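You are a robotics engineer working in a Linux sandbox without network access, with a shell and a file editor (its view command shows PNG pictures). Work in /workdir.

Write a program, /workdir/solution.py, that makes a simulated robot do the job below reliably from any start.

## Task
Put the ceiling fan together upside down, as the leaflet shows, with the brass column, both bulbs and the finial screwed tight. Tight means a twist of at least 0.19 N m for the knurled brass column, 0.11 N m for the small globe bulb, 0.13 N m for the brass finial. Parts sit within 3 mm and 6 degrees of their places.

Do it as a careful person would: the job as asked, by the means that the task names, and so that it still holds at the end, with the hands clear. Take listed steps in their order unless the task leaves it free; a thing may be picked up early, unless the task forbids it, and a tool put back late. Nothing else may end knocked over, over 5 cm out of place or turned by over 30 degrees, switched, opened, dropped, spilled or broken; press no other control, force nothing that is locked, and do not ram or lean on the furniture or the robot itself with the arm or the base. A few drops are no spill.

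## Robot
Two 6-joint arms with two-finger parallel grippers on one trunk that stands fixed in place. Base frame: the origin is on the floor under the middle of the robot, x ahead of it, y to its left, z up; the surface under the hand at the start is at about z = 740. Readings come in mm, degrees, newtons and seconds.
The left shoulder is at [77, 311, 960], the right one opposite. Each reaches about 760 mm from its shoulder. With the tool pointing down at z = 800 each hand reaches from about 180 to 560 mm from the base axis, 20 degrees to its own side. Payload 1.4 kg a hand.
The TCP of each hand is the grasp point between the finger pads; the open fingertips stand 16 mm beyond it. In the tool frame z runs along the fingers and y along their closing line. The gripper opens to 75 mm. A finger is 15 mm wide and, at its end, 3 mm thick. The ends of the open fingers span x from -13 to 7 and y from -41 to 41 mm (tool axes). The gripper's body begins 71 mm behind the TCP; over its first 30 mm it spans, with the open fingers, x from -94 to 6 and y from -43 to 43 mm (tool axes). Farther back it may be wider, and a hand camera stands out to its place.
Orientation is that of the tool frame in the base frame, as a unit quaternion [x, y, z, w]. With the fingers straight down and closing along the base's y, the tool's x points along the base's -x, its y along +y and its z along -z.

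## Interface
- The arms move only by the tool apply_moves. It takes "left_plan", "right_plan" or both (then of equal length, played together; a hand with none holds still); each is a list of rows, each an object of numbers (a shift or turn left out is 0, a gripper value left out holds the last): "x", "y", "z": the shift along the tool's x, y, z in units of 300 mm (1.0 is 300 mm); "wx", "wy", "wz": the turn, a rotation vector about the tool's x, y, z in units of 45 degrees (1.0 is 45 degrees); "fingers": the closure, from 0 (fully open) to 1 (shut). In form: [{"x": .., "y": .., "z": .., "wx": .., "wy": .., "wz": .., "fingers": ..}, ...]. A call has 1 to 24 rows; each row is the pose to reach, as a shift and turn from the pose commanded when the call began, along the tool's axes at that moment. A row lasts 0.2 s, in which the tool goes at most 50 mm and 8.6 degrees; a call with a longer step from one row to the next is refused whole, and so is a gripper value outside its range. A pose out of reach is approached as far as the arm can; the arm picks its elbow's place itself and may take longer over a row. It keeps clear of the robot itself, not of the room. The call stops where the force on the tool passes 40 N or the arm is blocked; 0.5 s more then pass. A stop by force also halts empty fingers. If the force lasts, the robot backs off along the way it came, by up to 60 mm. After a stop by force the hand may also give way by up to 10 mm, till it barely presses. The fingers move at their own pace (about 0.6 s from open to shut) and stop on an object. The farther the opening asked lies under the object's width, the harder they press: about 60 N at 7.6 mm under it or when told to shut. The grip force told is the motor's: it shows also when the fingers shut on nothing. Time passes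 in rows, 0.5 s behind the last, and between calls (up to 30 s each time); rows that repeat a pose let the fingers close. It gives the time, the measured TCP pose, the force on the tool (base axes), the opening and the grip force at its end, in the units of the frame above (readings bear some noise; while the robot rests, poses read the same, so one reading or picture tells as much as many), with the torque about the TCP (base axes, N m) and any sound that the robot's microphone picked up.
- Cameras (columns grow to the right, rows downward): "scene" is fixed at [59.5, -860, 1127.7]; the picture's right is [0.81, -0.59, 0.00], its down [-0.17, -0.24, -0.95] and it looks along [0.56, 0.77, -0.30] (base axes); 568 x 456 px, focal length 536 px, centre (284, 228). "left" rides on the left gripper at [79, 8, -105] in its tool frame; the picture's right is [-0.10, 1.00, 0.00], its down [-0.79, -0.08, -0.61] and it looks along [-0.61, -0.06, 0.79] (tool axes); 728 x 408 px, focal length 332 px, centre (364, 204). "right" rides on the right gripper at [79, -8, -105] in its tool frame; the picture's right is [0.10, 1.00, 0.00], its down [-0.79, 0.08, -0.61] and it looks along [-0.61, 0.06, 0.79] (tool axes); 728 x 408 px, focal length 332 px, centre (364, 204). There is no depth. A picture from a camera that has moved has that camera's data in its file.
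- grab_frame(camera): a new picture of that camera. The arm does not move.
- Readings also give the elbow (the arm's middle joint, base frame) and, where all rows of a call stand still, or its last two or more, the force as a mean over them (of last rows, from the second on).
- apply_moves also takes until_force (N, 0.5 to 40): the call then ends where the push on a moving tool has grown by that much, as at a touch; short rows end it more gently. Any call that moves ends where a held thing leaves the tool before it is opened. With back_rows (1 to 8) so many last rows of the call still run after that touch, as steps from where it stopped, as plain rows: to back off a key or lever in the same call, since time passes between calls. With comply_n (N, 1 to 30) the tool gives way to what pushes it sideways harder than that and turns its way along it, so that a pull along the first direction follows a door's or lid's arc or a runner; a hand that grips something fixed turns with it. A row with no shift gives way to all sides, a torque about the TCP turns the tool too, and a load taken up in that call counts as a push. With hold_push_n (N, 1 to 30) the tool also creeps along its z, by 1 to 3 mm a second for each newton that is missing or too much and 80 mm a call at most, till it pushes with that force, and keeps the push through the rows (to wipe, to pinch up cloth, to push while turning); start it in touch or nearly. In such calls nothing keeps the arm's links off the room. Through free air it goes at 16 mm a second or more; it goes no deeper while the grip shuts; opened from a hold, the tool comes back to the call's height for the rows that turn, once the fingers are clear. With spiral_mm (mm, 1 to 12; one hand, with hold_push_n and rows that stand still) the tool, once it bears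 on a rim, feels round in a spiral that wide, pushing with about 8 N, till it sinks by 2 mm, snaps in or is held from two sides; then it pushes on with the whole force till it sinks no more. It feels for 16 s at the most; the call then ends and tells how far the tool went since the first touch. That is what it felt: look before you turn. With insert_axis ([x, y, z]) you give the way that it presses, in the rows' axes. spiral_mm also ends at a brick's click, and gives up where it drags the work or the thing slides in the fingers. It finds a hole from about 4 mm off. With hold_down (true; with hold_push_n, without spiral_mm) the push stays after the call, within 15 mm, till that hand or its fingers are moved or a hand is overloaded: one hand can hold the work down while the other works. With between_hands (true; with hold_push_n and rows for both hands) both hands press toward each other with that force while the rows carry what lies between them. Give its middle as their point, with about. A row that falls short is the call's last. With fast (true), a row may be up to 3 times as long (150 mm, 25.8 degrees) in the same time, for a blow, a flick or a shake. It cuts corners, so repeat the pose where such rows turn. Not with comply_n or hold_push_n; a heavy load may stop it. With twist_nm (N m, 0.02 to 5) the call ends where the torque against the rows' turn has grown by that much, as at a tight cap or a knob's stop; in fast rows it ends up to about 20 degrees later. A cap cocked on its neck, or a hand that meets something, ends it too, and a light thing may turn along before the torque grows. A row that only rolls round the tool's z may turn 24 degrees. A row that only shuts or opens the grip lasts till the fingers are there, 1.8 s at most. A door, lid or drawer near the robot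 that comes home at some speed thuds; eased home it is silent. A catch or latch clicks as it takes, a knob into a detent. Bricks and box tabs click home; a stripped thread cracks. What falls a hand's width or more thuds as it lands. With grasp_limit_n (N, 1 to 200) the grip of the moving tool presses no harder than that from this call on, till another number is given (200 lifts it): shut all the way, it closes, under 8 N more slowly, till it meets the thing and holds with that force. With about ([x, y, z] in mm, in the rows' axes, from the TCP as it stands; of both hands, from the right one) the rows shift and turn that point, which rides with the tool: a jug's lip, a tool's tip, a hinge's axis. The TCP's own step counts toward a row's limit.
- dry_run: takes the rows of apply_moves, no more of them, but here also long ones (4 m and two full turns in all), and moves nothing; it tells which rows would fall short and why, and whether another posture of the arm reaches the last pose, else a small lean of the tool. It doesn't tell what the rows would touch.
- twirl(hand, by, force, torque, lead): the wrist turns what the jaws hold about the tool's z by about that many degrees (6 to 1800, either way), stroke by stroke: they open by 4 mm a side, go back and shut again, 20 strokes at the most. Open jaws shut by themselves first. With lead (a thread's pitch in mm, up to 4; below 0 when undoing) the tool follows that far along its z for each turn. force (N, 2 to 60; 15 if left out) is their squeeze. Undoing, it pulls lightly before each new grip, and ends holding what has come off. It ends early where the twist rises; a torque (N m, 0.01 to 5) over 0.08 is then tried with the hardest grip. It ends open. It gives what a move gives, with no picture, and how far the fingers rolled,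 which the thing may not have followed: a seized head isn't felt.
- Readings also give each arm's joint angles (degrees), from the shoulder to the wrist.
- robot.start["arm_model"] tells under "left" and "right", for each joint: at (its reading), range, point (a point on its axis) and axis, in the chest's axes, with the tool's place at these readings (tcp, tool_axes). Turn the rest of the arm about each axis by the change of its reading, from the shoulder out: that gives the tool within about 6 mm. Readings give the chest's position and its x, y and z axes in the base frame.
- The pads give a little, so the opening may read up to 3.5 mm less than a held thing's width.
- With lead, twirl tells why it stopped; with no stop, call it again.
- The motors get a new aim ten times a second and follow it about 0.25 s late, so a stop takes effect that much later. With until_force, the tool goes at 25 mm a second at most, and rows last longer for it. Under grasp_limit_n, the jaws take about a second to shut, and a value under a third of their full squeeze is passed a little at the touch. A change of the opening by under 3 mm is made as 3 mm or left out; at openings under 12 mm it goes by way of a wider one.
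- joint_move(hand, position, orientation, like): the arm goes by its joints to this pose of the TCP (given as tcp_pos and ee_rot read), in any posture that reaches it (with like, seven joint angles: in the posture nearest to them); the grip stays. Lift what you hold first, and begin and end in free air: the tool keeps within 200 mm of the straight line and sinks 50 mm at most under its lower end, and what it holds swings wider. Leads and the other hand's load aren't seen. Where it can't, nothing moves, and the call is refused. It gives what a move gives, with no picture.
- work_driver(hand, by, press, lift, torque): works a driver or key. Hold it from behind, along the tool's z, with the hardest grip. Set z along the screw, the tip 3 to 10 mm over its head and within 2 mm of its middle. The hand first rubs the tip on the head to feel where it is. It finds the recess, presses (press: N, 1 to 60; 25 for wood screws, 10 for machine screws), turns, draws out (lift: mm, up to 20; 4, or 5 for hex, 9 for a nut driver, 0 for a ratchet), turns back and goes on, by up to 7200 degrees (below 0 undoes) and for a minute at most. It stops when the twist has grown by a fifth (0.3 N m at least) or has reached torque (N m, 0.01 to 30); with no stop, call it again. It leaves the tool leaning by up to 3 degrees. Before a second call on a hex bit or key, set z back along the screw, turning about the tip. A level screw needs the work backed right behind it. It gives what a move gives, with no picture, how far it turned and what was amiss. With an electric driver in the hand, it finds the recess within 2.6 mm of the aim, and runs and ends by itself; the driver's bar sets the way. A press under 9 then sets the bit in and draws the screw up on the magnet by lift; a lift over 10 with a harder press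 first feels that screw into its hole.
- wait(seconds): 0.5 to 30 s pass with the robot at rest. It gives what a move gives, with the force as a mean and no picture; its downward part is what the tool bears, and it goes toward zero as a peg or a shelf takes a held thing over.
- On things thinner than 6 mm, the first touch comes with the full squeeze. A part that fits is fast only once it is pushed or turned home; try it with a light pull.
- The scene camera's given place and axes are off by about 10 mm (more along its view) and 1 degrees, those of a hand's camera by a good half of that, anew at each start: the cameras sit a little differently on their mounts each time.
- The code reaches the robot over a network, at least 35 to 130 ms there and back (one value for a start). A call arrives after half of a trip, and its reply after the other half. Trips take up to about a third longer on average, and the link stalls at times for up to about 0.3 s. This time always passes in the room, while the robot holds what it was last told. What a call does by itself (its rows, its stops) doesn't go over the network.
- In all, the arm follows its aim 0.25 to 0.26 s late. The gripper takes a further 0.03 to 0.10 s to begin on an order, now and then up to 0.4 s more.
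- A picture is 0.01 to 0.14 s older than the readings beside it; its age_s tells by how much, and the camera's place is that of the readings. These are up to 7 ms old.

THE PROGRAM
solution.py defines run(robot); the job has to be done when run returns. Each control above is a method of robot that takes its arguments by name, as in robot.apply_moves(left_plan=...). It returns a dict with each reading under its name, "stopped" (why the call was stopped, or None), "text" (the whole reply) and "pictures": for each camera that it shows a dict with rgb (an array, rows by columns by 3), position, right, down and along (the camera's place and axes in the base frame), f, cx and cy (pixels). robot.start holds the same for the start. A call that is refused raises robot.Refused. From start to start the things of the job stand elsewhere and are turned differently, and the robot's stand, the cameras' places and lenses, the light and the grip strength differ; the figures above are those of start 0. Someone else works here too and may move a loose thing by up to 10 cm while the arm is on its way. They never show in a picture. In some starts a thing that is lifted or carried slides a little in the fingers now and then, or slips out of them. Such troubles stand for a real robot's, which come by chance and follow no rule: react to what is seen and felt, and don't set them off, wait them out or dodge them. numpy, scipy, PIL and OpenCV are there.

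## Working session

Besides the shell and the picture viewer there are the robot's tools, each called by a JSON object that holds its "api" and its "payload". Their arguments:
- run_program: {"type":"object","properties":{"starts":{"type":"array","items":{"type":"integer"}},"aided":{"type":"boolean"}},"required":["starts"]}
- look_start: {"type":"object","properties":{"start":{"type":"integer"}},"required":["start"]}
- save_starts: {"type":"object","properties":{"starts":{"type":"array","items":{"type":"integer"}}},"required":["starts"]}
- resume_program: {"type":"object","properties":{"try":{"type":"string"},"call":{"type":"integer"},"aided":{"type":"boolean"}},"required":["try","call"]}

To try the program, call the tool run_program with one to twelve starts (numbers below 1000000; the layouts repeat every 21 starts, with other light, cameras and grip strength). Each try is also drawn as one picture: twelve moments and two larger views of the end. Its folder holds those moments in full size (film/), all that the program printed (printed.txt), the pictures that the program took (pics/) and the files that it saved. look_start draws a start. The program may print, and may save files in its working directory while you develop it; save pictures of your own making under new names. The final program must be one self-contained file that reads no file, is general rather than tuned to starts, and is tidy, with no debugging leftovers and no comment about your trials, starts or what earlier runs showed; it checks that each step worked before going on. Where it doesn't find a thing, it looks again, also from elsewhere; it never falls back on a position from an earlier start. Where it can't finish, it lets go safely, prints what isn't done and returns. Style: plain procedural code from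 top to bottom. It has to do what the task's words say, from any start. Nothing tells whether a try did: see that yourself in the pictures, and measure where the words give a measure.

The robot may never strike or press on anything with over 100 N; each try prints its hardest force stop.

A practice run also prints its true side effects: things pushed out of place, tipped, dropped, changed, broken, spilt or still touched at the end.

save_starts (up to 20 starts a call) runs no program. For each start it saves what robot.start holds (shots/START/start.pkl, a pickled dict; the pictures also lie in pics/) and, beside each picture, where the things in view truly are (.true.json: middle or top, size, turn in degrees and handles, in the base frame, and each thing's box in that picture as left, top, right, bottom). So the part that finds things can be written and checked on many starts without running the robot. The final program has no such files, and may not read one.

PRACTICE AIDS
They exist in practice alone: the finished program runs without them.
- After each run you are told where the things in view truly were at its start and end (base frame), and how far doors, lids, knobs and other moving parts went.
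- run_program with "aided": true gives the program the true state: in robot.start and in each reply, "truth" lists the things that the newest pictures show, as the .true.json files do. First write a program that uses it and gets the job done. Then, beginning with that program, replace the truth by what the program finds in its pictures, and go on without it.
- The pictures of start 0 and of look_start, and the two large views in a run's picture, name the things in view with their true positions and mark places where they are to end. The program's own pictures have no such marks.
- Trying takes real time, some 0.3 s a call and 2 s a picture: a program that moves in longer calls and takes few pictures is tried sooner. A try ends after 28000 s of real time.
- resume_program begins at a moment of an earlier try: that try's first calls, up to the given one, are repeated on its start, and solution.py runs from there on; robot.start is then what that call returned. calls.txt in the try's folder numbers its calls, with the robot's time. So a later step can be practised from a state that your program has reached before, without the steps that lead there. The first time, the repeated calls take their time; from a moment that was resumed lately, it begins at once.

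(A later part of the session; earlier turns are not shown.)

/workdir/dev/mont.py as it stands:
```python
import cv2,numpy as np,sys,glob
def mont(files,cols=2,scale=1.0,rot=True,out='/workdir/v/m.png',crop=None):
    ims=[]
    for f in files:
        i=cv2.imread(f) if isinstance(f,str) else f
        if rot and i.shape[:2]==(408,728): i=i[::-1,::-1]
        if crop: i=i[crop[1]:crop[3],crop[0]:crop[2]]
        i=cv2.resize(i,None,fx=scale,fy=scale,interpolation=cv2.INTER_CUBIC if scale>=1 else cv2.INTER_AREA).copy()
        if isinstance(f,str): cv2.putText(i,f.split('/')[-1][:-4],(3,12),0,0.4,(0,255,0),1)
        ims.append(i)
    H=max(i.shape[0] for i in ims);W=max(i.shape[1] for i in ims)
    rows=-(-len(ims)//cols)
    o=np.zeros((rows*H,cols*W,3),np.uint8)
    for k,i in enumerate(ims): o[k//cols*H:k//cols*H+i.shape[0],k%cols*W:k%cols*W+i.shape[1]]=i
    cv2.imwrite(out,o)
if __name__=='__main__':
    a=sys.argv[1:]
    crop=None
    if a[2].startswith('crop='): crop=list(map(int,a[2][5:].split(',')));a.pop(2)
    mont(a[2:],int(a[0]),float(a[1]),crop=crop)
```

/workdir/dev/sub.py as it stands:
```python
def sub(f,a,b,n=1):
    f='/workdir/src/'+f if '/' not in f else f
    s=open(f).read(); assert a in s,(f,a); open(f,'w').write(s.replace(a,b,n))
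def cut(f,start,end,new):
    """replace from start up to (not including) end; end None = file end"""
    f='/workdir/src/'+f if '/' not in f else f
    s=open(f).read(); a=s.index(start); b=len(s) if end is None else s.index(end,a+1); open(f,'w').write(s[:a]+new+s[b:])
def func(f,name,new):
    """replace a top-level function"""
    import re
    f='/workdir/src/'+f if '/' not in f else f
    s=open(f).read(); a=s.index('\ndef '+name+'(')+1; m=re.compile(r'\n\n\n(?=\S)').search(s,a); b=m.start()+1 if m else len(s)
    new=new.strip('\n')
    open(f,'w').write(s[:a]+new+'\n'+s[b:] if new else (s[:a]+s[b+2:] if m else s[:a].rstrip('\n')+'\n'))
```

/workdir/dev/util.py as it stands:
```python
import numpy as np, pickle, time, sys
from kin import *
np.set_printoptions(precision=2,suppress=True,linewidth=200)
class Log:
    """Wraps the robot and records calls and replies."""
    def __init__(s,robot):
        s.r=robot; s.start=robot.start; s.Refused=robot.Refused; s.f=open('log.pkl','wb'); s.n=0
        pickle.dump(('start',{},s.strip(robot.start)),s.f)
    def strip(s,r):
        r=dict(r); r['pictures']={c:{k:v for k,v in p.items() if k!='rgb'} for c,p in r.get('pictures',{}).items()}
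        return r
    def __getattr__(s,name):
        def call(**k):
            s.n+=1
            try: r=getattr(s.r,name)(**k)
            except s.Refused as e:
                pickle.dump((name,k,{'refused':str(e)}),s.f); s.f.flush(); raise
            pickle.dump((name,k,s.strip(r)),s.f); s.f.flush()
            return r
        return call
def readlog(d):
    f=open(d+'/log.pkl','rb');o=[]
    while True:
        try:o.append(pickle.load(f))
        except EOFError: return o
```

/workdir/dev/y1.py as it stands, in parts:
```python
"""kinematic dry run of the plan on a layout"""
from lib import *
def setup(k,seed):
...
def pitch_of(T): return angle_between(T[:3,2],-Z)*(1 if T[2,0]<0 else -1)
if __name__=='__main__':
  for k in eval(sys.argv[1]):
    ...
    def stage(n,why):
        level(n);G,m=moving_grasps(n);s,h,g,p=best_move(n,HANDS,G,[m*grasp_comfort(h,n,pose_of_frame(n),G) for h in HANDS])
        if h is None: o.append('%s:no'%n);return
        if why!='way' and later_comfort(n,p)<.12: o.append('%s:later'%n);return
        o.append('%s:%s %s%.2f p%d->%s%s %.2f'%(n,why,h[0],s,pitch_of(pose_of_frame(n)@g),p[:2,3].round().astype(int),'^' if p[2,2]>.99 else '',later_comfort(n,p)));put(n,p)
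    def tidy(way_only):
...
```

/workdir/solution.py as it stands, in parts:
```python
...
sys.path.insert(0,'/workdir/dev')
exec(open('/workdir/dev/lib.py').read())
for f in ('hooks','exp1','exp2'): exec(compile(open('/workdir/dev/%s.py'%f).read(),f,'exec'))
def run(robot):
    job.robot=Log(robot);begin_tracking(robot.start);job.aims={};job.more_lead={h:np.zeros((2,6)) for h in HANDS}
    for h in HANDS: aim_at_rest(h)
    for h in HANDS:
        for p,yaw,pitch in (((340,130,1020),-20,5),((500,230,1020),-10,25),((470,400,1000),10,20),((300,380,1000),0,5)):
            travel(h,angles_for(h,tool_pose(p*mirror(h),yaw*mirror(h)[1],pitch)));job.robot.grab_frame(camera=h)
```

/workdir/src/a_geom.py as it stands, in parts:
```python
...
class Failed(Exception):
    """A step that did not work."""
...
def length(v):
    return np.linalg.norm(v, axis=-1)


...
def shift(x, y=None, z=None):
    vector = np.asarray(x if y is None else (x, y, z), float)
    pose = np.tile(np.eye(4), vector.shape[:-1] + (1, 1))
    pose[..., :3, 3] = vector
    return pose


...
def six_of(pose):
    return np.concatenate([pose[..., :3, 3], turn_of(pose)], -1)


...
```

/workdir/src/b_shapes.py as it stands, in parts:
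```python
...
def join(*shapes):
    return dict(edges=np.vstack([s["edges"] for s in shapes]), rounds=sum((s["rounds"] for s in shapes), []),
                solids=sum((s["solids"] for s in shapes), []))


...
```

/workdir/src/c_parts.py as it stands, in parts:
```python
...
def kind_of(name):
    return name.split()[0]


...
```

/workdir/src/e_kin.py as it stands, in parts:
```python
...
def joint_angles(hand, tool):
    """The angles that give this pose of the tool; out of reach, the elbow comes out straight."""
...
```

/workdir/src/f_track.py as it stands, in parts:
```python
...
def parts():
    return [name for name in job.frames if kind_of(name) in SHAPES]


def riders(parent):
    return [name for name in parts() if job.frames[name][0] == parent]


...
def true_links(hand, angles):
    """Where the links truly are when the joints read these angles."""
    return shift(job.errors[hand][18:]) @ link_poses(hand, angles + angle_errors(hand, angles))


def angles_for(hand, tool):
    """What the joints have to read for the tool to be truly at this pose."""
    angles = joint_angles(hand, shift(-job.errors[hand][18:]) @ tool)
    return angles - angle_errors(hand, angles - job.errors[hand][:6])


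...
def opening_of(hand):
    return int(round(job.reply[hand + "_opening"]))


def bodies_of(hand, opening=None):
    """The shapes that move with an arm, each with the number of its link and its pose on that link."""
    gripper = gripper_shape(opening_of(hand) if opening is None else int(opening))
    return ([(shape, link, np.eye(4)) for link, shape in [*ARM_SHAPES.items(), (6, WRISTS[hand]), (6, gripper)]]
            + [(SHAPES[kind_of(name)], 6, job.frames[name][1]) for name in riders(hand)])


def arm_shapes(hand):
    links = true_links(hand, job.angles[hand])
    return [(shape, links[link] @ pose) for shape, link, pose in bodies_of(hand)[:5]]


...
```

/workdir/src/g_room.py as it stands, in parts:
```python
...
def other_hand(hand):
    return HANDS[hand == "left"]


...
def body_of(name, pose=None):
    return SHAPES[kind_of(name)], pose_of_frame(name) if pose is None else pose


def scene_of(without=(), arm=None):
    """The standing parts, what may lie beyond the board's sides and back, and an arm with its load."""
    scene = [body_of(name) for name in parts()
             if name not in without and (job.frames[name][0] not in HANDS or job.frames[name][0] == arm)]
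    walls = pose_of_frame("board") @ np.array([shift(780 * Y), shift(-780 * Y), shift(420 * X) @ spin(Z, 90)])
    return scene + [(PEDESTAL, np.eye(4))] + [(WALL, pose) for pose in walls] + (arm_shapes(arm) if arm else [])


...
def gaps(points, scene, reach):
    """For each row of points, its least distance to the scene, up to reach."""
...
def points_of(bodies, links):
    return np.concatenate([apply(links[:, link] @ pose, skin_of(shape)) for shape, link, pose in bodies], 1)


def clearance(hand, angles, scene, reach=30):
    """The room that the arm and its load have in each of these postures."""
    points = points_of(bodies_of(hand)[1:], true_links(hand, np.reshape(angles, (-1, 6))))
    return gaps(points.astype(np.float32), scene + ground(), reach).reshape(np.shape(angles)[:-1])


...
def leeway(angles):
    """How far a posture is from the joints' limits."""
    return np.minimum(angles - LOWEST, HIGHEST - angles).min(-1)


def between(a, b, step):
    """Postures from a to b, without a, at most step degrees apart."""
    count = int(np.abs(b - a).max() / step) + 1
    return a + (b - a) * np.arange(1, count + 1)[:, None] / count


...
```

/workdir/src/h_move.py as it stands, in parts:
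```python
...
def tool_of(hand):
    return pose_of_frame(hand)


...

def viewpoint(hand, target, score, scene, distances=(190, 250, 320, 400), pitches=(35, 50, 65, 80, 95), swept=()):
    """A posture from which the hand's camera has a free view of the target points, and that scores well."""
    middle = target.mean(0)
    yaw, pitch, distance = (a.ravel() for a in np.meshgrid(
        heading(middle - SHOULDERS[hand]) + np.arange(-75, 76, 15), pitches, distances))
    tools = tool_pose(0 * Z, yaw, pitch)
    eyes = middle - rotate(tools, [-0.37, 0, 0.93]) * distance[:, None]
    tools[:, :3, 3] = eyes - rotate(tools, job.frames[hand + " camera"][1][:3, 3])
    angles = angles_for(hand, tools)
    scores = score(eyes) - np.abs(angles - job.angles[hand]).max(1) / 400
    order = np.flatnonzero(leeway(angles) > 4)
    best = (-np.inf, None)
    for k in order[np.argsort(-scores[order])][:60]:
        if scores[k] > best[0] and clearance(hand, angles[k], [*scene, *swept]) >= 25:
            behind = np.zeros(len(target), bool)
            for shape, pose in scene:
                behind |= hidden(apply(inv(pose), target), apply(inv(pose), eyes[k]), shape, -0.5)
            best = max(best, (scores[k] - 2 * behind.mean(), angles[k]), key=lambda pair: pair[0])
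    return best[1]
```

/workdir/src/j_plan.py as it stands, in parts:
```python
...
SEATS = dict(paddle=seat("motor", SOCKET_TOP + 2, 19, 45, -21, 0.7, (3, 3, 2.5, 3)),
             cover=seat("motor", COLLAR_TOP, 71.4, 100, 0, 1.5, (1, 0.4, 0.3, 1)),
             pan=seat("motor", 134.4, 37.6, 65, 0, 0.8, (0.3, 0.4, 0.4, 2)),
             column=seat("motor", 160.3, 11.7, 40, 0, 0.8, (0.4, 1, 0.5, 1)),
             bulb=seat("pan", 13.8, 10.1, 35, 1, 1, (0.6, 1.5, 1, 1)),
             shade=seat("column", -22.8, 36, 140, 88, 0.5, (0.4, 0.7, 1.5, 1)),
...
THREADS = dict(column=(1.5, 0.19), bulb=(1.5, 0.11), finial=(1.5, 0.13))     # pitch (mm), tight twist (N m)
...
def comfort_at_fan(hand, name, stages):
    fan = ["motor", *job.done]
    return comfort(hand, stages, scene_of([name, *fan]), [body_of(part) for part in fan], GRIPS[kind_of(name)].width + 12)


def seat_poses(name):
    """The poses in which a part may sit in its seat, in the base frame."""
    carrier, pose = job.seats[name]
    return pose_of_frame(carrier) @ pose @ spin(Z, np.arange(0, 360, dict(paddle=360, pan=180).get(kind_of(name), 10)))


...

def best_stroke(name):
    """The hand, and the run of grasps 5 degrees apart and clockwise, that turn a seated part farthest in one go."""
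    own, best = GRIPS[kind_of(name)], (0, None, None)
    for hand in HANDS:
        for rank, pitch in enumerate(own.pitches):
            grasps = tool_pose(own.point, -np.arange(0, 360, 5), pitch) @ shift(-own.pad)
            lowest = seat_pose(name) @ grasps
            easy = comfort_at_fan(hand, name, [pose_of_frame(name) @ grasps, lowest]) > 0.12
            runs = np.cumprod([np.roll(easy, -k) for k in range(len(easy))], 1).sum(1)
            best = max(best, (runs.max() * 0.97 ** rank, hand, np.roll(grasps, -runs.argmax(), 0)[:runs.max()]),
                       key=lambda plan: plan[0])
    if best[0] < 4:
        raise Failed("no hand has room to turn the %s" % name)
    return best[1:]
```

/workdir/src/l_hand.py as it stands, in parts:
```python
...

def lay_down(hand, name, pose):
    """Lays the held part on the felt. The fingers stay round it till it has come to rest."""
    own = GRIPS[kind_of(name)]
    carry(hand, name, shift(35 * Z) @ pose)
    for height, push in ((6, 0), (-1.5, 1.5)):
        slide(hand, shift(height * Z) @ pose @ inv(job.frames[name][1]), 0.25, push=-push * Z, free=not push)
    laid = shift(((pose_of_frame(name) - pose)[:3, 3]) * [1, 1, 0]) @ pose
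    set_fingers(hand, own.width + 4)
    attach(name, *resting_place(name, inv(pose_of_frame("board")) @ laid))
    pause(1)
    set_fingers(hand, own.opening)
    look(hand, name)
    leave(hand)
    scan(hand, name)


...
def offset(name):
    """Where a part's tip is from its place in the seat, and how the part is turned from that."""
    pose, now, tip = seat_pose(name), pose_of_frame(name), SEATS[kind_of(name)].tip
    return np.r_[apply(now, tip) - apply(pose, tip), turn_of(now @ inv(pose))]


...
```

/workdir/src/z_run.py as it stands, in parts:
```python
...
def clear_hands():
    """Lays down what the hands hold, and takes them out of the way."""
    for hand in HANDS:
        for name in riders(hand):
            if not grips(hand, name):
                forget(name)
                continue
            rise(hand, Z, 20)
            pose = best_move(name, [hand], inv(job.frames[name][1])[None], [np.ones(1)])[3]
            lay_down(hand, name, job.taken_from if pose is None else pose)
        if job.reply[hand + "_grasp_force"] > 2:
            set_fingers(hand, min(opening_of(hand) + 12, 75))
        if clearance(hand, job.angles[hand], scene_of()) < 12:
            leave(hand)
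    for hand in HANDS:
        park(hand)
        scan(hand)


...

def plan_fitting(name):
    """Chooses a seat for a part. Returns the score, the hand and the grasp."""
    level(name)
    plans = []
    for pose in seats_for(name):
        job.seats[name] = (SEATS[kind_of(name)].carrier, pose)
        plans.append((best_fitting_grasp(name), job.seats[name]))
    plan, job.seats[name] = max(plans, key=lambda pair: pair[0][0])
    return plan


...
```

```bash
cd /workdir/dev; cat > fake.py <<'EOF'
"""kinematic run of the whole program with perfect perception: python fake.py "[0,1]" seed [v]"""
import os;os.environ['OMP_NUM_THREADS']=os.environ['OPENBLAS_NUM_THREADS']='1'
exec(open('/workdir/dev/y1.py').read().split("if __name__")[0].replace('from lib import *',"exec(open('/workdir/dev/lib.py').read())"))
V=len(sys.argv)>3;OUT=[];CLOCK=[0]
def note(*a):
    OUT.append(' '.join(map(str,a)))
    if V: print('%5.0f'%CLOCK[0],*a,flush=True)
good=SimpleNamespace(share=.7,amount=100,evidence=10)
def drive(hand,angles,push=0*Z,twist=0.,free=True,**k):
    angles=np.asarray(angles);CLOCK[0]+=.2*(len(angles)+3)+.6
    if leeway(angles).min()<-4: note('LIMIT',hand,leeway(angles).min().round(1),sys._getframe(2).f_code.co_name,sys._getframe(3).f_code.co_name)
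    job.angles[hand]=angles[-1].clip(LOWEST,HIGHEST)
    pts=points_of(bodies_of(hand)[1:5],true_links(hand,angles.clip(LOWEST,HIGHEST))).astype(np.float32)
    for n,sc in [(n,[body_of(n)]) for n in parts() if n not in(CUR[0],*riders(hand))]+[('arm',arm_shapes(other_hand(hand)))]:
        g=gaps(pts,sc,5).min()
        if g<0.5: note('NEAR',hand,n,g.round(1),sys._getframe(2).f_code.co_name,sys._getframe(3).f_code.co_name,CUR[0])
CUR=[None]
def set_fingers(hand,opening,squeeze=200): job.reply[hand+'_opening']=opening or GRIPS[kind_of(CUR[0])].width-1;job.reply[hand+'_grasp_force']=0 if opening else 20;CLOCK[0]+=1.4
def pause(s=.5): pass
def picture_from(h): return None
def sight(*a,**k): return good
def seek(*a): pass
def check_hold(h,n): pass
def tighten(*a): return True
def twist_of(h): return 1
_approach=approach
def approach(h,n,g): CUR[0]=n;_approach(h,n,g)
_sink=sink
def sink(h,n,d):
    if d>0: _sink(h,n,min(d,offset(n)[2]-SEATS[kind_of(n)].entry+(1.5 if kind_of(n) in THREADS else 9)))
def wrapf(name,post=None):
    f=globals()[name]
    def g(*a,**k):
        try: r=f(*a,**k)
        except Failed as e:
            if not hasattr(e,'s'): e.s=1;note('FAILED',name,e)
            raise
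        if post: post(r,*a)
        return r
    globals()[name]=g
for n in 'route approach put_in shove enter screw_tight move_aside'.split(): wrapf(n)
wrapf('lay_down',lambda r,h,n,p:note('%s->%s%s'%(n,p[:2,3].round().astype(int),'^' if p[2,2]>.99 else '')))
wrapf('plan_fitting',lambda r,n:(V or r[0]<.2) and note('%s %s%.2f'%(n,(r[1] or '-')[0],r[0])))
wrapf('best_stroke',lambda r,n:(V or len(r[1])<20) and note('stroke %s %s%d'%(n,r[0][0],5*len(r[1])-5)))
wrapf('viewpoint',lambda r,*a:r is None and note('no view',CUR[0]))
for k in eval(sys.argv[1]):
    _s=sight;t0=time.time();OUT.clear();CLOCK[0]=0;setup(k,k+int(sys.argv[2]));job.last_seen={}
    def begin(robot): pass
    run(None);print(k,'robot %.0f s, cpu %.0f s:'%(CLOCK[0],time.time()-t0),'' if V else ' | '.join(dict.fromkeys(OUT)).replace('paddle ','P').replace('bulb ','B'),flush=True)
EOF
timeout 550 python fake.py "[15]" 0 v
```

```text
   45 bulb 1->[ 314 -233]
   72 bulb 2->[ 356 -178]
   97 washer->[ 351 -383]^
  125 finial->[ 406 -208]^
  150 paddle 2 r0.46
  216 FAILED route no free way for the left arm
  216 FAILED route no free way for the left arm
  216 FAILED route no free way for the left arm
  216 FAILED route no free way for the left arm
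  216 FAILED route no free way for the left arm
  216 FAILED route no free way for the left arm
  216 FAILED route no free way for the left arm
  216 FAILED route no free way for the left arm
  216 FAILED route no free way for the left arm
Stopped, as no free way for the left arm. Not done: paddle 1, paddle 3, paddle 4, cover, pan, column, bulb 1, bulb 2, shade, washer, finial.
  216 FAILED route no free way for the left arm
  216 FAILED route no free way for the left arm
  216 FAILED route no free way for the left arm
  216 FAILED route no free way for the left arm
  216 FAILED route no free way for the left arm
  216 FAILED route no free way for the left arm
  216 FAILED route no free way for the left arm
  216 FAILED route no free way for the left arm
  216 FAILED route no free way for the left arm
The hands are not clear, as no free way for the left arm.
15 robot 216 s, cpu 29 s: 
```

```bash
cd /workdir/dev; cat > /tmp/d.py <<'EOF'
import sys;sys.argv=['x','[]','0','v']
exec(open('/workdir/dev/fake.py').read())
_r=route
def route(h,g):
    try: return _r(h,g)
    except Failed:
        print(h,job.angles,g,six_of(tool_of('left')),six_of(tool_of('right')))
        for n,sc in [(n,[body_of(n)]) for n in parts()]+[('arm',arm_shapes(other_hand(h)))]: print(n,clearance(h,np.array([job.angles[h],g]),sc))
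        raise SystemExit
setup(15,15);job.last_seen={}
def begin(r): pass
run(None)
EOF
PYTHONPATH=. python /tmp/d.py
```

```text
Traceback (most recent call last):
  File "/tmp/d.py", line 2, in <module>
    exec(open('/workdir/dev/fake.py').read())
    ~~~~^^^^^^^^^^^^^^^^^^^^^^^^^^^^^^^^^^^^^
  File "<string>", line 3, in <module>
  File "<string>", line 2, in <module>
  File "<string>", line 2, in <module>
  File "/workdir/src/a_geom.py", line 4, in <module>
    import cv2
ModuleNotFoundError: No module named 'cv2'
```

```bash
cd /workdir/dev; cp /tmp/d.py d1.py; python d1.py
```

```text
   45 bulb 1->[ 314 -233]
   72 bulb 2->[ 356 -178]
   97 washer->[ 351 -383]^
  125 finial->[ 406 -208]^
  150 paddle 2 r0.46
  216 FAILED route no free way for the left arm
left {'left': array([-46.61,  60.16,  31.55,  86.95, -44.99, -87.55]), 'right': array([-10.39,  -5.52,  99.3 ,  69.44,  -3.02,  -9.87])} [11.83 -4.35 98.71 77.37  1.12  9.34] [462.31 -13.01 920.93 -46.73 129.28  18.88] [ 299.98 -350.   1020.      0.    170.      0.  ]
board [30. 30.]
paddle 1 [30. 30.]
paddle 2 [30. 30.]
paddle 3 [30. 30.]
paddle 4 [30. 30.]
motor [14.12 30.  ]
cover [30. 30.]
pan [30. 30.]
shade [30. 30.]
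washer [30. 30.]
column [30. 30.]
bulb 1 [30. 30.]
bulb 2 [30. 30.]
finial [30. 30.]
arm [30. 30.]
```

```bash
cd /workdir/dev; python - <<'EOF'
from sub import *
func('g_room.py','route','''
def route(hand, goal):
    """A path of postures to the goal that keeps clear of everything, by a lazily checked road map."""
    scene, ends = scene_of(arm=other_hand(hand)), np.array([job.angles[hand], goal])
    room = clearance(hand, ends, scene)
    tools = true_links(hand, ends)[:, 6]
    lifted = angles_for(hand, shift(np.outer([25, 50, 90, 150], Z))[:, None] @ tools)
    lifted = np.vstack([*lifted, *(ends - np.outer([6, 15, 30], np.eye(6)[1])[:, None])])
    dice = np.random.default_rng(0)
    around = ends[0] + dice.random((160, 1)) * (ends[1] - ends[0]) + dice.normal(size=(160, 6)) * 18 - [0, 18, 0, 0, 0, 0]
    nodes, checked = ends, {}
    for more, wanted in ((ends[:0], 20), (lifted, 20), (around[:40], 20), (around[40:], 20), (ends[:0], 6)):
        more = more[leeway(more) > -5].clip(LOWEST, HIGHEST)
        nodes = np.vstack([nodes, more[clearance(hand, more, scene) > 15] if len(more) else more])
        costs = 10 + length((nodes[:, None] - nodes) * [1.5, 1.5, 1.2, 0.7, 0.7, 0.5])
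        for _ in range(40):
            for a, b in [pair for pair, least in checked.items() if least < wanted]:
                costs[a, b] = costs[b, a] = np.inf
            before = dijkstra(costs, indices=1, return_predecessors=True)[1]
            if before[0] < 0:
                break
            stops = [0]
            while stops[-1] != 1:
                stops.append(before[stops[-1]])
            for pair in zip(stops, stops[1:]):
                if pair not in checked:
                    path = between(*nodes[list(pair)], 2.5)
                    away = length(true_links(hand, path)[:, None, 6, :3, 3] - tools[:, :3, 3])
                    rooms = clearance(hand, path, scene, reach=20)
                    checked[pair] = np.where(rooms < (room - 2 + 0.15 * away).min(1), rooms, 20).min()
                if checked[pair] < wanted:
                    break
            else:
                return nodes[stops[1:]]
    raise Failed("no free way for the %s arm" % hand)
''')
EOF
timeout 550 python fake.py "[15]" 0 v
```

```text
   45 bulb 1->[ 314 -233]
   72 bulb 2->[ 356 -178]
   98 washer->[ 351 -383]^
  125 finial->[ 406 -208]^
  150 paddle 2 r0.46
  240 paddle 1 r0.44
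  299 paddle 4 l0.44
  359 paddle 3 l0.43
  399 cover l0.85
  444 pan l0.66
  486 column l0.96
  532 stroke column r150
  565 LIMIT right -8.1 rise leave
  565 bulb 1 r0.53
  613 stroke bulb 1 r130
  641 bulb 2 -0.00
  666 bulb 2->[ 393 -322]
  666 bulb 2 -0.00
  666 FAILED put_in no hand can bring the bulb 2 to its seat
  669 bulb 2 -0.00
  691 bulb 2->[ 393 -322]
  691 bulb 2 -0.00
  691 FAILED put_in no hand can bring the bulb 2 to its seat
  694 bulb 2 -0.00
  716 bulb 2->[ 393 -322]
  716 bulb 2 -0.00
  716 FAILED put_in no hand can bring the bulb 2 to its seat
  719 bulb 2 -0.00
  742 bulb 2->[ 393 -322]
  742 bulb 2 -0.00
  742 FAILED put_in no hand can bring the bulb 2 to its seat
  745 bulb 2 -0.00
  767 bulb 2->[ 393 -322]
  767 bulb 2 -0.00
  767 FAILED put_in no hand can bring the bulb 2 to its seat
  770 bulb 2 -0.00
  792 bulb 2->[ 393 -322]
  792 bulb 2 -0.00
  792 FAILED put_in no hand can bring the bulb 2 to its seat
  795 bulb 2 -0.00
  817 bulb 2->[ 393 -322]
  817 bulb 2 -0.00
  817 FAILED put_in no hand can bring the bulb 2 to its seat
  820 bulb 2 -0.00
  842 bulb 2->[ 393 -322]
  842 bulb 2 -0.00
  842 FAILED put_in no hand can bring the bulb 2 to its seat
  845 bulb 2 -0.00
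  868 bulb 2->[ 393 -322]
  868 bulb 2 -0.00
  868 FAILED put_in no hand can bring the bulb 2 to its seat
Stopped, as no hand can bring the bulb 2 to its seat. Not done: bulb 2, shade, washer, finial.
15 robot 871 s, cpu 26 s: 
```

```bash
cd /workdir/dev; python - <<'EOF'
from sub import *
func('j_plan.py','best_seat_pose','''
def best_seat_pose(hand, name, grasp):
    """The comfort and the pose of the best way to seat a part that is held with this grasp."""
    own, poses = SEATS[kind_of(name)], seat_poses(name)
    heights = [own.entry - 5 if kind_of(name) in THREADS else 0, own.entry, own.above + 10]
    stages = shift(np.outer(heights, Z))[:, None] @ poses @ grasp
    wrist = np.abs(joint_angles(hand, poses @ grasp)[:, 4:]).sum(1)
    comforts = comfort_at_fan(hand, name, stages)
    scores = comforts * (1 - wrist / 400)
    if kind_of(name) in THREADS:
        scores *= 0.3 + 0.1 * np.cumprod([np.roll(comforts, k) > 0.05 for k in range(1, 8)], 0).sum(0)
    return scores.max(), poses[scores.argmax()]
''')
EOF
(timeout 570 python fake.py "range(0,21,2)" 0 > /tmp/f0.txt 2>&1 &) ; timeout 570 python fake.py "range(1,21,2)" 0 > /tmp/f1.txt 2>&1; cat /tmp/f0.txt /tmp/f1.txt | cut -c1-700
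```

```text
Stopped, as the paddle 4 is out of reach. Not done: paddle 3, paddle 4, cover, pan, column, bulb 1, bulb 2, shade, washer, finial.
0 robot 340 s, cpu 12 s: column->[456 432]^ | B1->[ 364 -375] | B2->[ 364 -214] | washer->[501 417]^ | finial->[ 396 -268]^ | P4 l0.00 | FAILED move_aside the P4 is out of reach
2 robot 918 s, cpu 21 s: column->[ 396 -438]^ | B1->[ 370 -132] | washer->[ 401 -313]^ | finial->[ 396 -218]^ | B2->[ 486 -337] | P4 l0.13 | P3 l0.06 | B2 r0.04 | LIMIT right -26.2 swing start_thread | NEAR right P4 -4.2 swing start_thread B2 | NEAR right cover -6.1 swing start_thread B2 | NEAR right pan -8.0 swing start_thread B2 | NEAR right column -2.7 swing start_thread B2 | NEAR right P4 -3.7 start_thread put_in B2 | NEAR right cover -3.6 start_thread put_in B2 | NEAR right pan -4.3 start_thread put_in B2 | LIMIT right -8.6 rise leave | NEAR right P4 -5.9 rise leave B2 | NEAR right motor 0.3 rise leave B2 | NEAR right cover -8.4 rise leave B2 | NEAR right pan -5.1 rise leave B2 | NEAR r
Stopped, as the paddle 3 is out of reach. Not done: paddle 3, cover, pan, column, bulb 1, bulb 2, shade, washer, finial.
4 robot 379 s, cpu 13 s: column->[476 382]^ | B1->[ 373 -169] | B2->[ 414 -399] | washer->[561 387]^ | P4 l0.03 | P3 l0.02 | FAILED move_aside the P3 is out of reach
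6 robot 865 s, cpu 20 s: B2->[ 314 -251] | washer->[ 391 -203]^ | cover->[ 462 -412]^ | B2 r0.10 | LIMIT right -18.6 swing start_thread | NEAR right motor -2.4 swing start_thread B2 | NEAR right cover -10.3 swing start_thread B2 | NEAR right pan -11.0 swing start_thread B2 | NEAR right column -1.9 swing start_thread B2 | NEAR right cover -9.8 start_thread put_in B2 | NEAR right pan -6.0 start_thread put_in B2 | LIMIT right -8.6 rise leave | NEAR right P4 -1.8 rise leave B2 | NEAR right motor -2.4 rise leave B2 | NEAR right cover -10.7 rise leave B2 | NEAR right pan -8.0 rise leave B2 | NEAR right P4 -1.2 travel park B2 | NEAR right cover -5.1 travel park B2 | NEAR right pan -5.3 travel park 
Stopped, as the paddle 3 is out of reach. Not done: paddle 3, cover, pan, column, bulb 1, bulb 2, shade, washer, finial.
8 robot 335 s, cpu 12 s: B1->[ 323 -233] | B2->[ 329 -411] | washer->[349  77]^ | P3 -0.00 | FAILED move_aside the P3 is out of reach
10 robot 930 s, cpu 19 s: column->[ 401 -427]^ | B1->[ 373 -159] | B2->[ 367 -230] | washer->[ 404 -302]^ | finial->[387 353]^ | LIMIT left -8.0 rise leave | B1 r0.13 | B2 r0.10 | LIMIT right -20.3 swing start_thread | NEAR right cover -2.7 swing start_thread B2 | NEAR right pan -7.1 swing start_thread B2 | NEAR right column -1.7 swing start_thread B2 | NEAR right cover -2.7 start_thread put_in B2 | NEAR right pan -2.1 start_thread put_in B2 | LIMIT right -8.7 rise leave | NEAR right P4 -6.0 rise leave B2 | NEAR right cover -9.6 rise leave B2 | NEAR right pan -2.4 rise leave B2 | NEAR right P4 -1.7 travel park B2 | NEAR right cover -6.1 travel park B2 | NEAR right pan -1.5 travel park B2 | N
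12 robot 851 s, cpu 26 s: B2->[ 320 -395] | washer->[ 355 -265]^ | finial->[ 348 -190]^ | LIMIT left -8.9 rise leave | B2 r0.10 | LIMIT right -17.2 swing start_thread | NEAR right motor -1.6 swing start_thread B2 | NEAR right cover -10.6 swing start_thread B2 | NEAR right pan -10.3 swing start_thread B2 | NEAR right column -2.1 swing start_thread B2 | NEAR right cover -10.6 start_thread put_in B2 | NEAR right pan -5.7 start_thread put_in B2 | LIMIT right -8.4 rise leave | NEAR right P4 -1.9 rise leave B2 | NEAR right motor -2.0 rise leave B2 | NEAR right cover -9.8 rise leave B2 | NEAR right pan -9.0 rise leave B2 | NEAR right P4 -1.7 travel park B2 | NEAR right cover -5.3 travel park B2 | N
14 robot 876 s, cpu 22 s: LIMIT left -4.3 travel survey | column->[ 396 -158]^ | B1->[ 402 -277] | washer->[ 401 -213]^ | B2->[ 365 -420] | P1 r0.19 | P4 l0.08 | P3 l0.03 | B1 r0.16 | B2 r0.09 | LIMIT right -21.9 swing start_thread | NEAR right motor -1.4 swing start_thread B2 | NEAR right cover -6.6 swing start_thread B2 | NEAR right pan -9.0 swing start_thread B2 | NEAR right column -2.5 swing start_thread B2 | NEAR right cover -6.1 start_thread put_in B2 | NEAR right pan -6.6 start_thread put_in B2 | LIMIT right -9.1 rise leave | NEAR right P4 -3.2 rise leave B2 | NEAR right motor -0.2 rise leave B2 | NEAR right cover -10.5 rise leave B2 | NEAR right pan -7.4 rise leave B2 | stroke B2 l90
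16 robot 890 s, cpu 20 s: column->[ 396 -158]^ | B1->[ 365 -420] | B2->[ 363 -312] | washer->[401 347]^ | B2 r0.10 | LIMIT right -21.4 swing start_thread | NEAR right cover -4.0 swing start_thread B2 | NEAR right pan -8.4 swing start_thread B2 | NEAR right column -2.7 swing start_thread B2 | NEAR right cover -1.7 start_thread put_in B2 | NEAR right pan -5.0 start_thread put_in B2 | LIMIT right -7.6 rise leave | NEAR right P4 -5.3 rise leave B2 | NEAR right cover -10.4 rise leave B2 | NEAR right pan -5.2 rise leave B2 | NEAR right P4 -1.9 travel park B2 | NEAR right cover -5.6 travel park B2 | NEAR right pan -3.1 travel park B2 | NEAR left shade -0.7 slide lower washer | NEAR right shade -1.0
18 robot 831 s, cpu 21 s: column->[ 396 -158]^ | B2->[ 364 -223] | B2 r0.10 | LIMIT right -10.7 swing start_thread | NEAR right motor -1.3 swing start_thread B2 | NEAR right cover -10.5 swing start_thread B2 | NEAR right pan -8.5 swing start_thread B2 | NEAR right column -1.5 swing start_thread B2 | NEAR right cover -10.5 start_thread put_in B2 | NEAR right pan -3.6 start_thread put_in B2 | LIMIT right -9.4 rise leave | NEAR right motor -2.6 rise leave B2 | NEAR right cover -9.1 rise leave B2 | NEAR right pan -1.5 rise leave B2 | NEAR right cover -5.4 travel park B2 | NEAR right pan -1.5 travel park B2 | NEAR right shade -0.7 slide lower washer | NEAR right shade -6.7 rise leave finial | NEA
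20 robot 830 s, cpu 19 s: B1->[ 354 -186] | B2->[ 351 -240] | B2 r0.10 | LIMIT right -17.5 swing start_thread | NEAR right motor -2.1 swing start_thread B2 | NEAR right cover -8.6 swing start_thread B2 | NEAR right pan -10.3 swing start_thread B2 | NEAR right column -3.7 swing start_thread B2 | NEAR right cover -8.6 start_thread put_in B2 | NEAR right pan -7.4 start_thread put_in B2 | LIMIT right -7.8 rise leave | NEAR right P4 -1.9 rise leave B2 | NEAR right motor -0.2 rise leave B2 | NEAR right cover -10.1 rise leave B2 | NEAR right pan -7.8 rise leave B2 | NEAR right P4 -1.8 travel park B2 | NEAR right cover -5.9 travel park B2 | NEAR right pan -5.7 travel park B2 | NEAR right shade -0.7 
1 robot 862 s, cpu 24 s: column->[ 393 -432]^ | B2->[ 367 -126] | washer->[ 398 -307]^ | B2 r0.08 | LIMIT right -24.2 swing start_thread | NEAR right P4 -5.1 swing start_thread B2 | NEAR right motor -0.6 swing start_thread B2 | NEAR right cover -7.7 swing start_thread B2 | NEAR right pan -8.6 swing start_thread B2 | NEAR right column -1.7 swing start_thread B2 | NEAR right P4 -5.1 start_thread put_in B2 | NEAR right cover -7.2 start_thread put_in B2 | NEAR right pan -7.4 start_thread put_in B2 | LIMIT right -8.7 rise leave | NEAR right P4 -5.8 rise leave B2 | NEAR right motor -1.5 rise leave B2 | NEAR right cover -10.5 rise leave B2 | NEAR right pan -7.8 rise leave B2 | FAILED route no free 
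3 robot 893 s, cpu 19 s: column->[ 406 -435]^ | B1->[ 390 -117] | B2->[ 380 -184] | washer->[ 409 -310]^ | B1 r0.13 | B2 r0.07 | LIMIT right -13.9 swing start_thread | NEAR right P4 -0.5 swing start_thread B2 | NEAR right motor -1.0 swing start_thread B2 | NEAR right cover -8.0 swing start_thread B2 | NEAR right pan -7.8 swing start_thread B2 | NEAR right column -2.8 swing start_thread B2 | NEAR right P4 -0.4 start_thread put_in B2 | NEAR right cover -8.0 start_thread put_in B2 | NEAR right pan -2.5 start_thread put_in B2 | LIMIT right -7.9 rise leave | NEAR right P4 -1.2 rise leave B2 | NEAR right cover -7.5 rise leave B2 | NEAR right pan -1.4 rise leave B2 | NEAR right P4 0.5 travel park B
5 robot 860 s, cpu 20 s: column->[ 399 -437]^ | B1->[ 368 -131] | B2->[ 364 -311] | LIMIT right -8.9 rise leave | NEAR right pan -1.3 rise leave column | B2 r0.11 | LIMIT right -15.3 swing start_thread | NEAR right motor 0.0 swing start_thread B2 | NEAR right cover -11.3 swing start_thread B2 | NEAR right pan -8.6 swing start_thread B2 | NEAR right column -1.7 swing start_thread B2 | NEAR right cover -11.3 start_thread put_in B2 | NEAR right pan -3.0 start_thread put_in B2 | NEAR right P4 -1.8 rise leave B2 | NEAR right cover -10.0 rise leave B2 | NEAR right pan -5.1 rise leave B2 | NEAR right cover -5.5 travel park B2 | NEAR right pan -1.8 travel park B2 | NEAR right shade -0.7 slide lower 
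7 robot 833 s, cpu 20 s: column->[ 396 -158]^ | B2->[ 405 -291] | B2 r0.04 | LIMIT right -26.4 swing start_thread | NEAR right P4 -6.1 swing start_thread B2 | NEAR right cover -4.5 swing start_thread B2 | NEAR right pan -8.8 swing start_thread B2 | NEAR right column -1.8 swing start_thread B2 | NEAR right P4 -3.8 start_thread put_in B2 | NEAR right cover -2.0 start_thread put_in B2 | NEAR right pan -2.7 start_thread put_in B2 | LIMIT right -8.1 rise leave | NEAR right P4 -5.2 rise leave B2 | NEAR right cover -7.6 rise leave B2 | NEAR right pan -3.6 rise leave B2 | FAILED route no free way for the right arm | NEAR right P4 -6.0 rise leave B2 | NEAR right motor -7.3 rise leave B2 | NEAR right 
9 robot 891 s, cpu 17 s: column->[ 396 -438]^ | B1->[363 341] | B2->[ 370 -132] | washer->[ 401 -313]^ | P1 r0.20 | NEAR right shade -0.7 slide lower washer | LIMIT right -8.2 rise leave | NEAR right shade -0.9 rise leave finial | LIMIT left -7.4 rise leave | NEAR left shade -1.7 rise leave finial | NEAR left washer -0.8 rise leave finial | NEAR left shade -11.0 rise leave finial | NEAR left washer -4.1 rise leave finial | NEAR left shade -9.4 travel park finial | NEAR left washer -0.1 travel park finial
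11 robot 896 s, cpu 25 s: column->[ 396 -158]^ | B1->[ 363 -312] | B2->[ 373 -240] | washer->[ 401 -433]^ | P1 r0.11 | B2 r0.07 | LIMIT right -30.1 swing start_thread | NEAR right P4 -5.7 swing start_thread B2 | NEAR right cover -1.1 swing start_thread B2 | NEAR right pan -5.4 swing start_thread B2 | NEAR right P4 -2.7 start_thread put_in B2 | NEAR right pan -1.2 start_thread put_in B2 | LIMIT right -8.9 rise leave | NEAR right P4 -5.0 rise leave B2 | NEAR right cover -4.8 rise leave B2 | NEAR right pan -1.5 rise leave B2 | FAILED route no free way for the right arm | NEAR right P4 -6.1 rise leave B2 | NEAR right motor -9.8 rise leave B2 | NEAR right cover -4.9 rise leave B2 | NEAR right pan
13 robot 889 s, cpu 19 s: column->[ 396 -158]^ | B1->[ 364 -223] | B2->[ 363 -439] | washer->[ 401 -313]^ | B2 r0.10 | LIMIT right -17.5 swing start_thread | NEAR right motor -1.2 swing start_thread B2 | NEAR right cover -10.1 swing start_thread B2 | NEAR right pan -10.4 swing start_thread B2 | NEAR right column -2.0 swing start_thread B2 | NEAR right motor 0.2 start_thread put_in B2 | NEAR right cover -10.1 start_thread put_in B2 | NEAR right pan -6.3 start_thread put_in B2 | LIMIT right -8.1 rise leave | NEAR right P4 -1.9 rise leave B2 | NEAR right motor -1.7 rise leave B2 | NEAR right cover -10.8 rise leave B2 | NEAR right pan -9.1 rise leave B2 | NEAR right P4 -0.2 travel park B2 | NEAR
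15 robot 907 s, cpu 25 s: B1->[ 314 -233] | B2->[ 356 -178] | washer->[ 351 -383]^ | finial->[ 406 -208]^ | LIMIT right -8.1 rise leave | B2 -0.00 | B2->[ 393 -322] | B2 r0.11 | LIMIT right -13.9 swing start_thread | NEAR right motor -0.4 swing start_thread B2 | NEAR right cover -7.9 swing start_thread B2 | NEAR right pan -7.9 swing start_thread B2 | NEAR right column -3.2 swing start_thread B2 | NEAR right cover -7.9 start_thread put_in B2 | NEAR right pan -5.1 start_thread put_in B2 | NEAR right P4 -1.9 rise leave B2 | NEAR right cover -9.4 rise leave B2 | NEAR right pan -3.1 rise leave B2 | NEAR right P4 -1.8 travel park B2 | NEAR right cover -5.9 travel park B2 | NEAR right pan -1.3 trav
17 robot 846 s, cpu 26 s: B1->[ 314 -233] | B2->[ 376 -130] | finial->[ 406 -208]^ | B2 r0.04 | LIMIT right -25.9 swing start_thread | NEAR right P4 -5.6 swing start_thread B2 | NEAR right cover -4.3 swing start_thread B2 | NEAR right pan -8.0 swing start_thread B2 | NEAR right column -2.2 swing start_thread B2 | NEAR right P4 -2.8 start_thread put_in B2 | NEAR right cover -2.4 start_thread put_in B2 | NEAR right pan -2.5 start_thread put_in B2 | LIMIT right -8.3 rise leave | NEAR right P4 -4.9 rise leave B2 | NEAR right cover -8.5 rise leave B2 | NEAR right pan -3.3 rise leave B2 | NEAR right P4 -1.7 travel park B2 | NEAR right cover -3.7 travel park B2 | NEAR right pan -1.3 travel park B2 
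19 robot 901 s, cpu 23 s: column->[ 396 -438]^ | B1->[ 370 -132] | B2->[ 380 -345] | washer->[401 347]^ | B2 r0.05 | LIMIT right -23.2 swing start_thread | NEAR right P4 -1.9 swing start_thread B2 | NEAR right motor -2.5 swing start_thread B2 | NEAR right cover -11.3 swing start_thread B2 | NEAR right pan -11.1 swing start_thread B2 | NEAR right column -2.9 swing start_thread B2 | NEAR right P4 -1.9 start_thread put_in B2 | NEAR right cover -9.5 start_thread put_in B2 | NEAR right pan -6.2 start_thread put_in B2 | LIMIT right -8.8 rise leave | NEAR right P4 -3.3 rise leave B2 | NEAR right motor -3.9 rise leave B2 | NEAR right cover -10.3 rise leave B2 | NEAR right pan -6.9 rise leave B2 | FA
```

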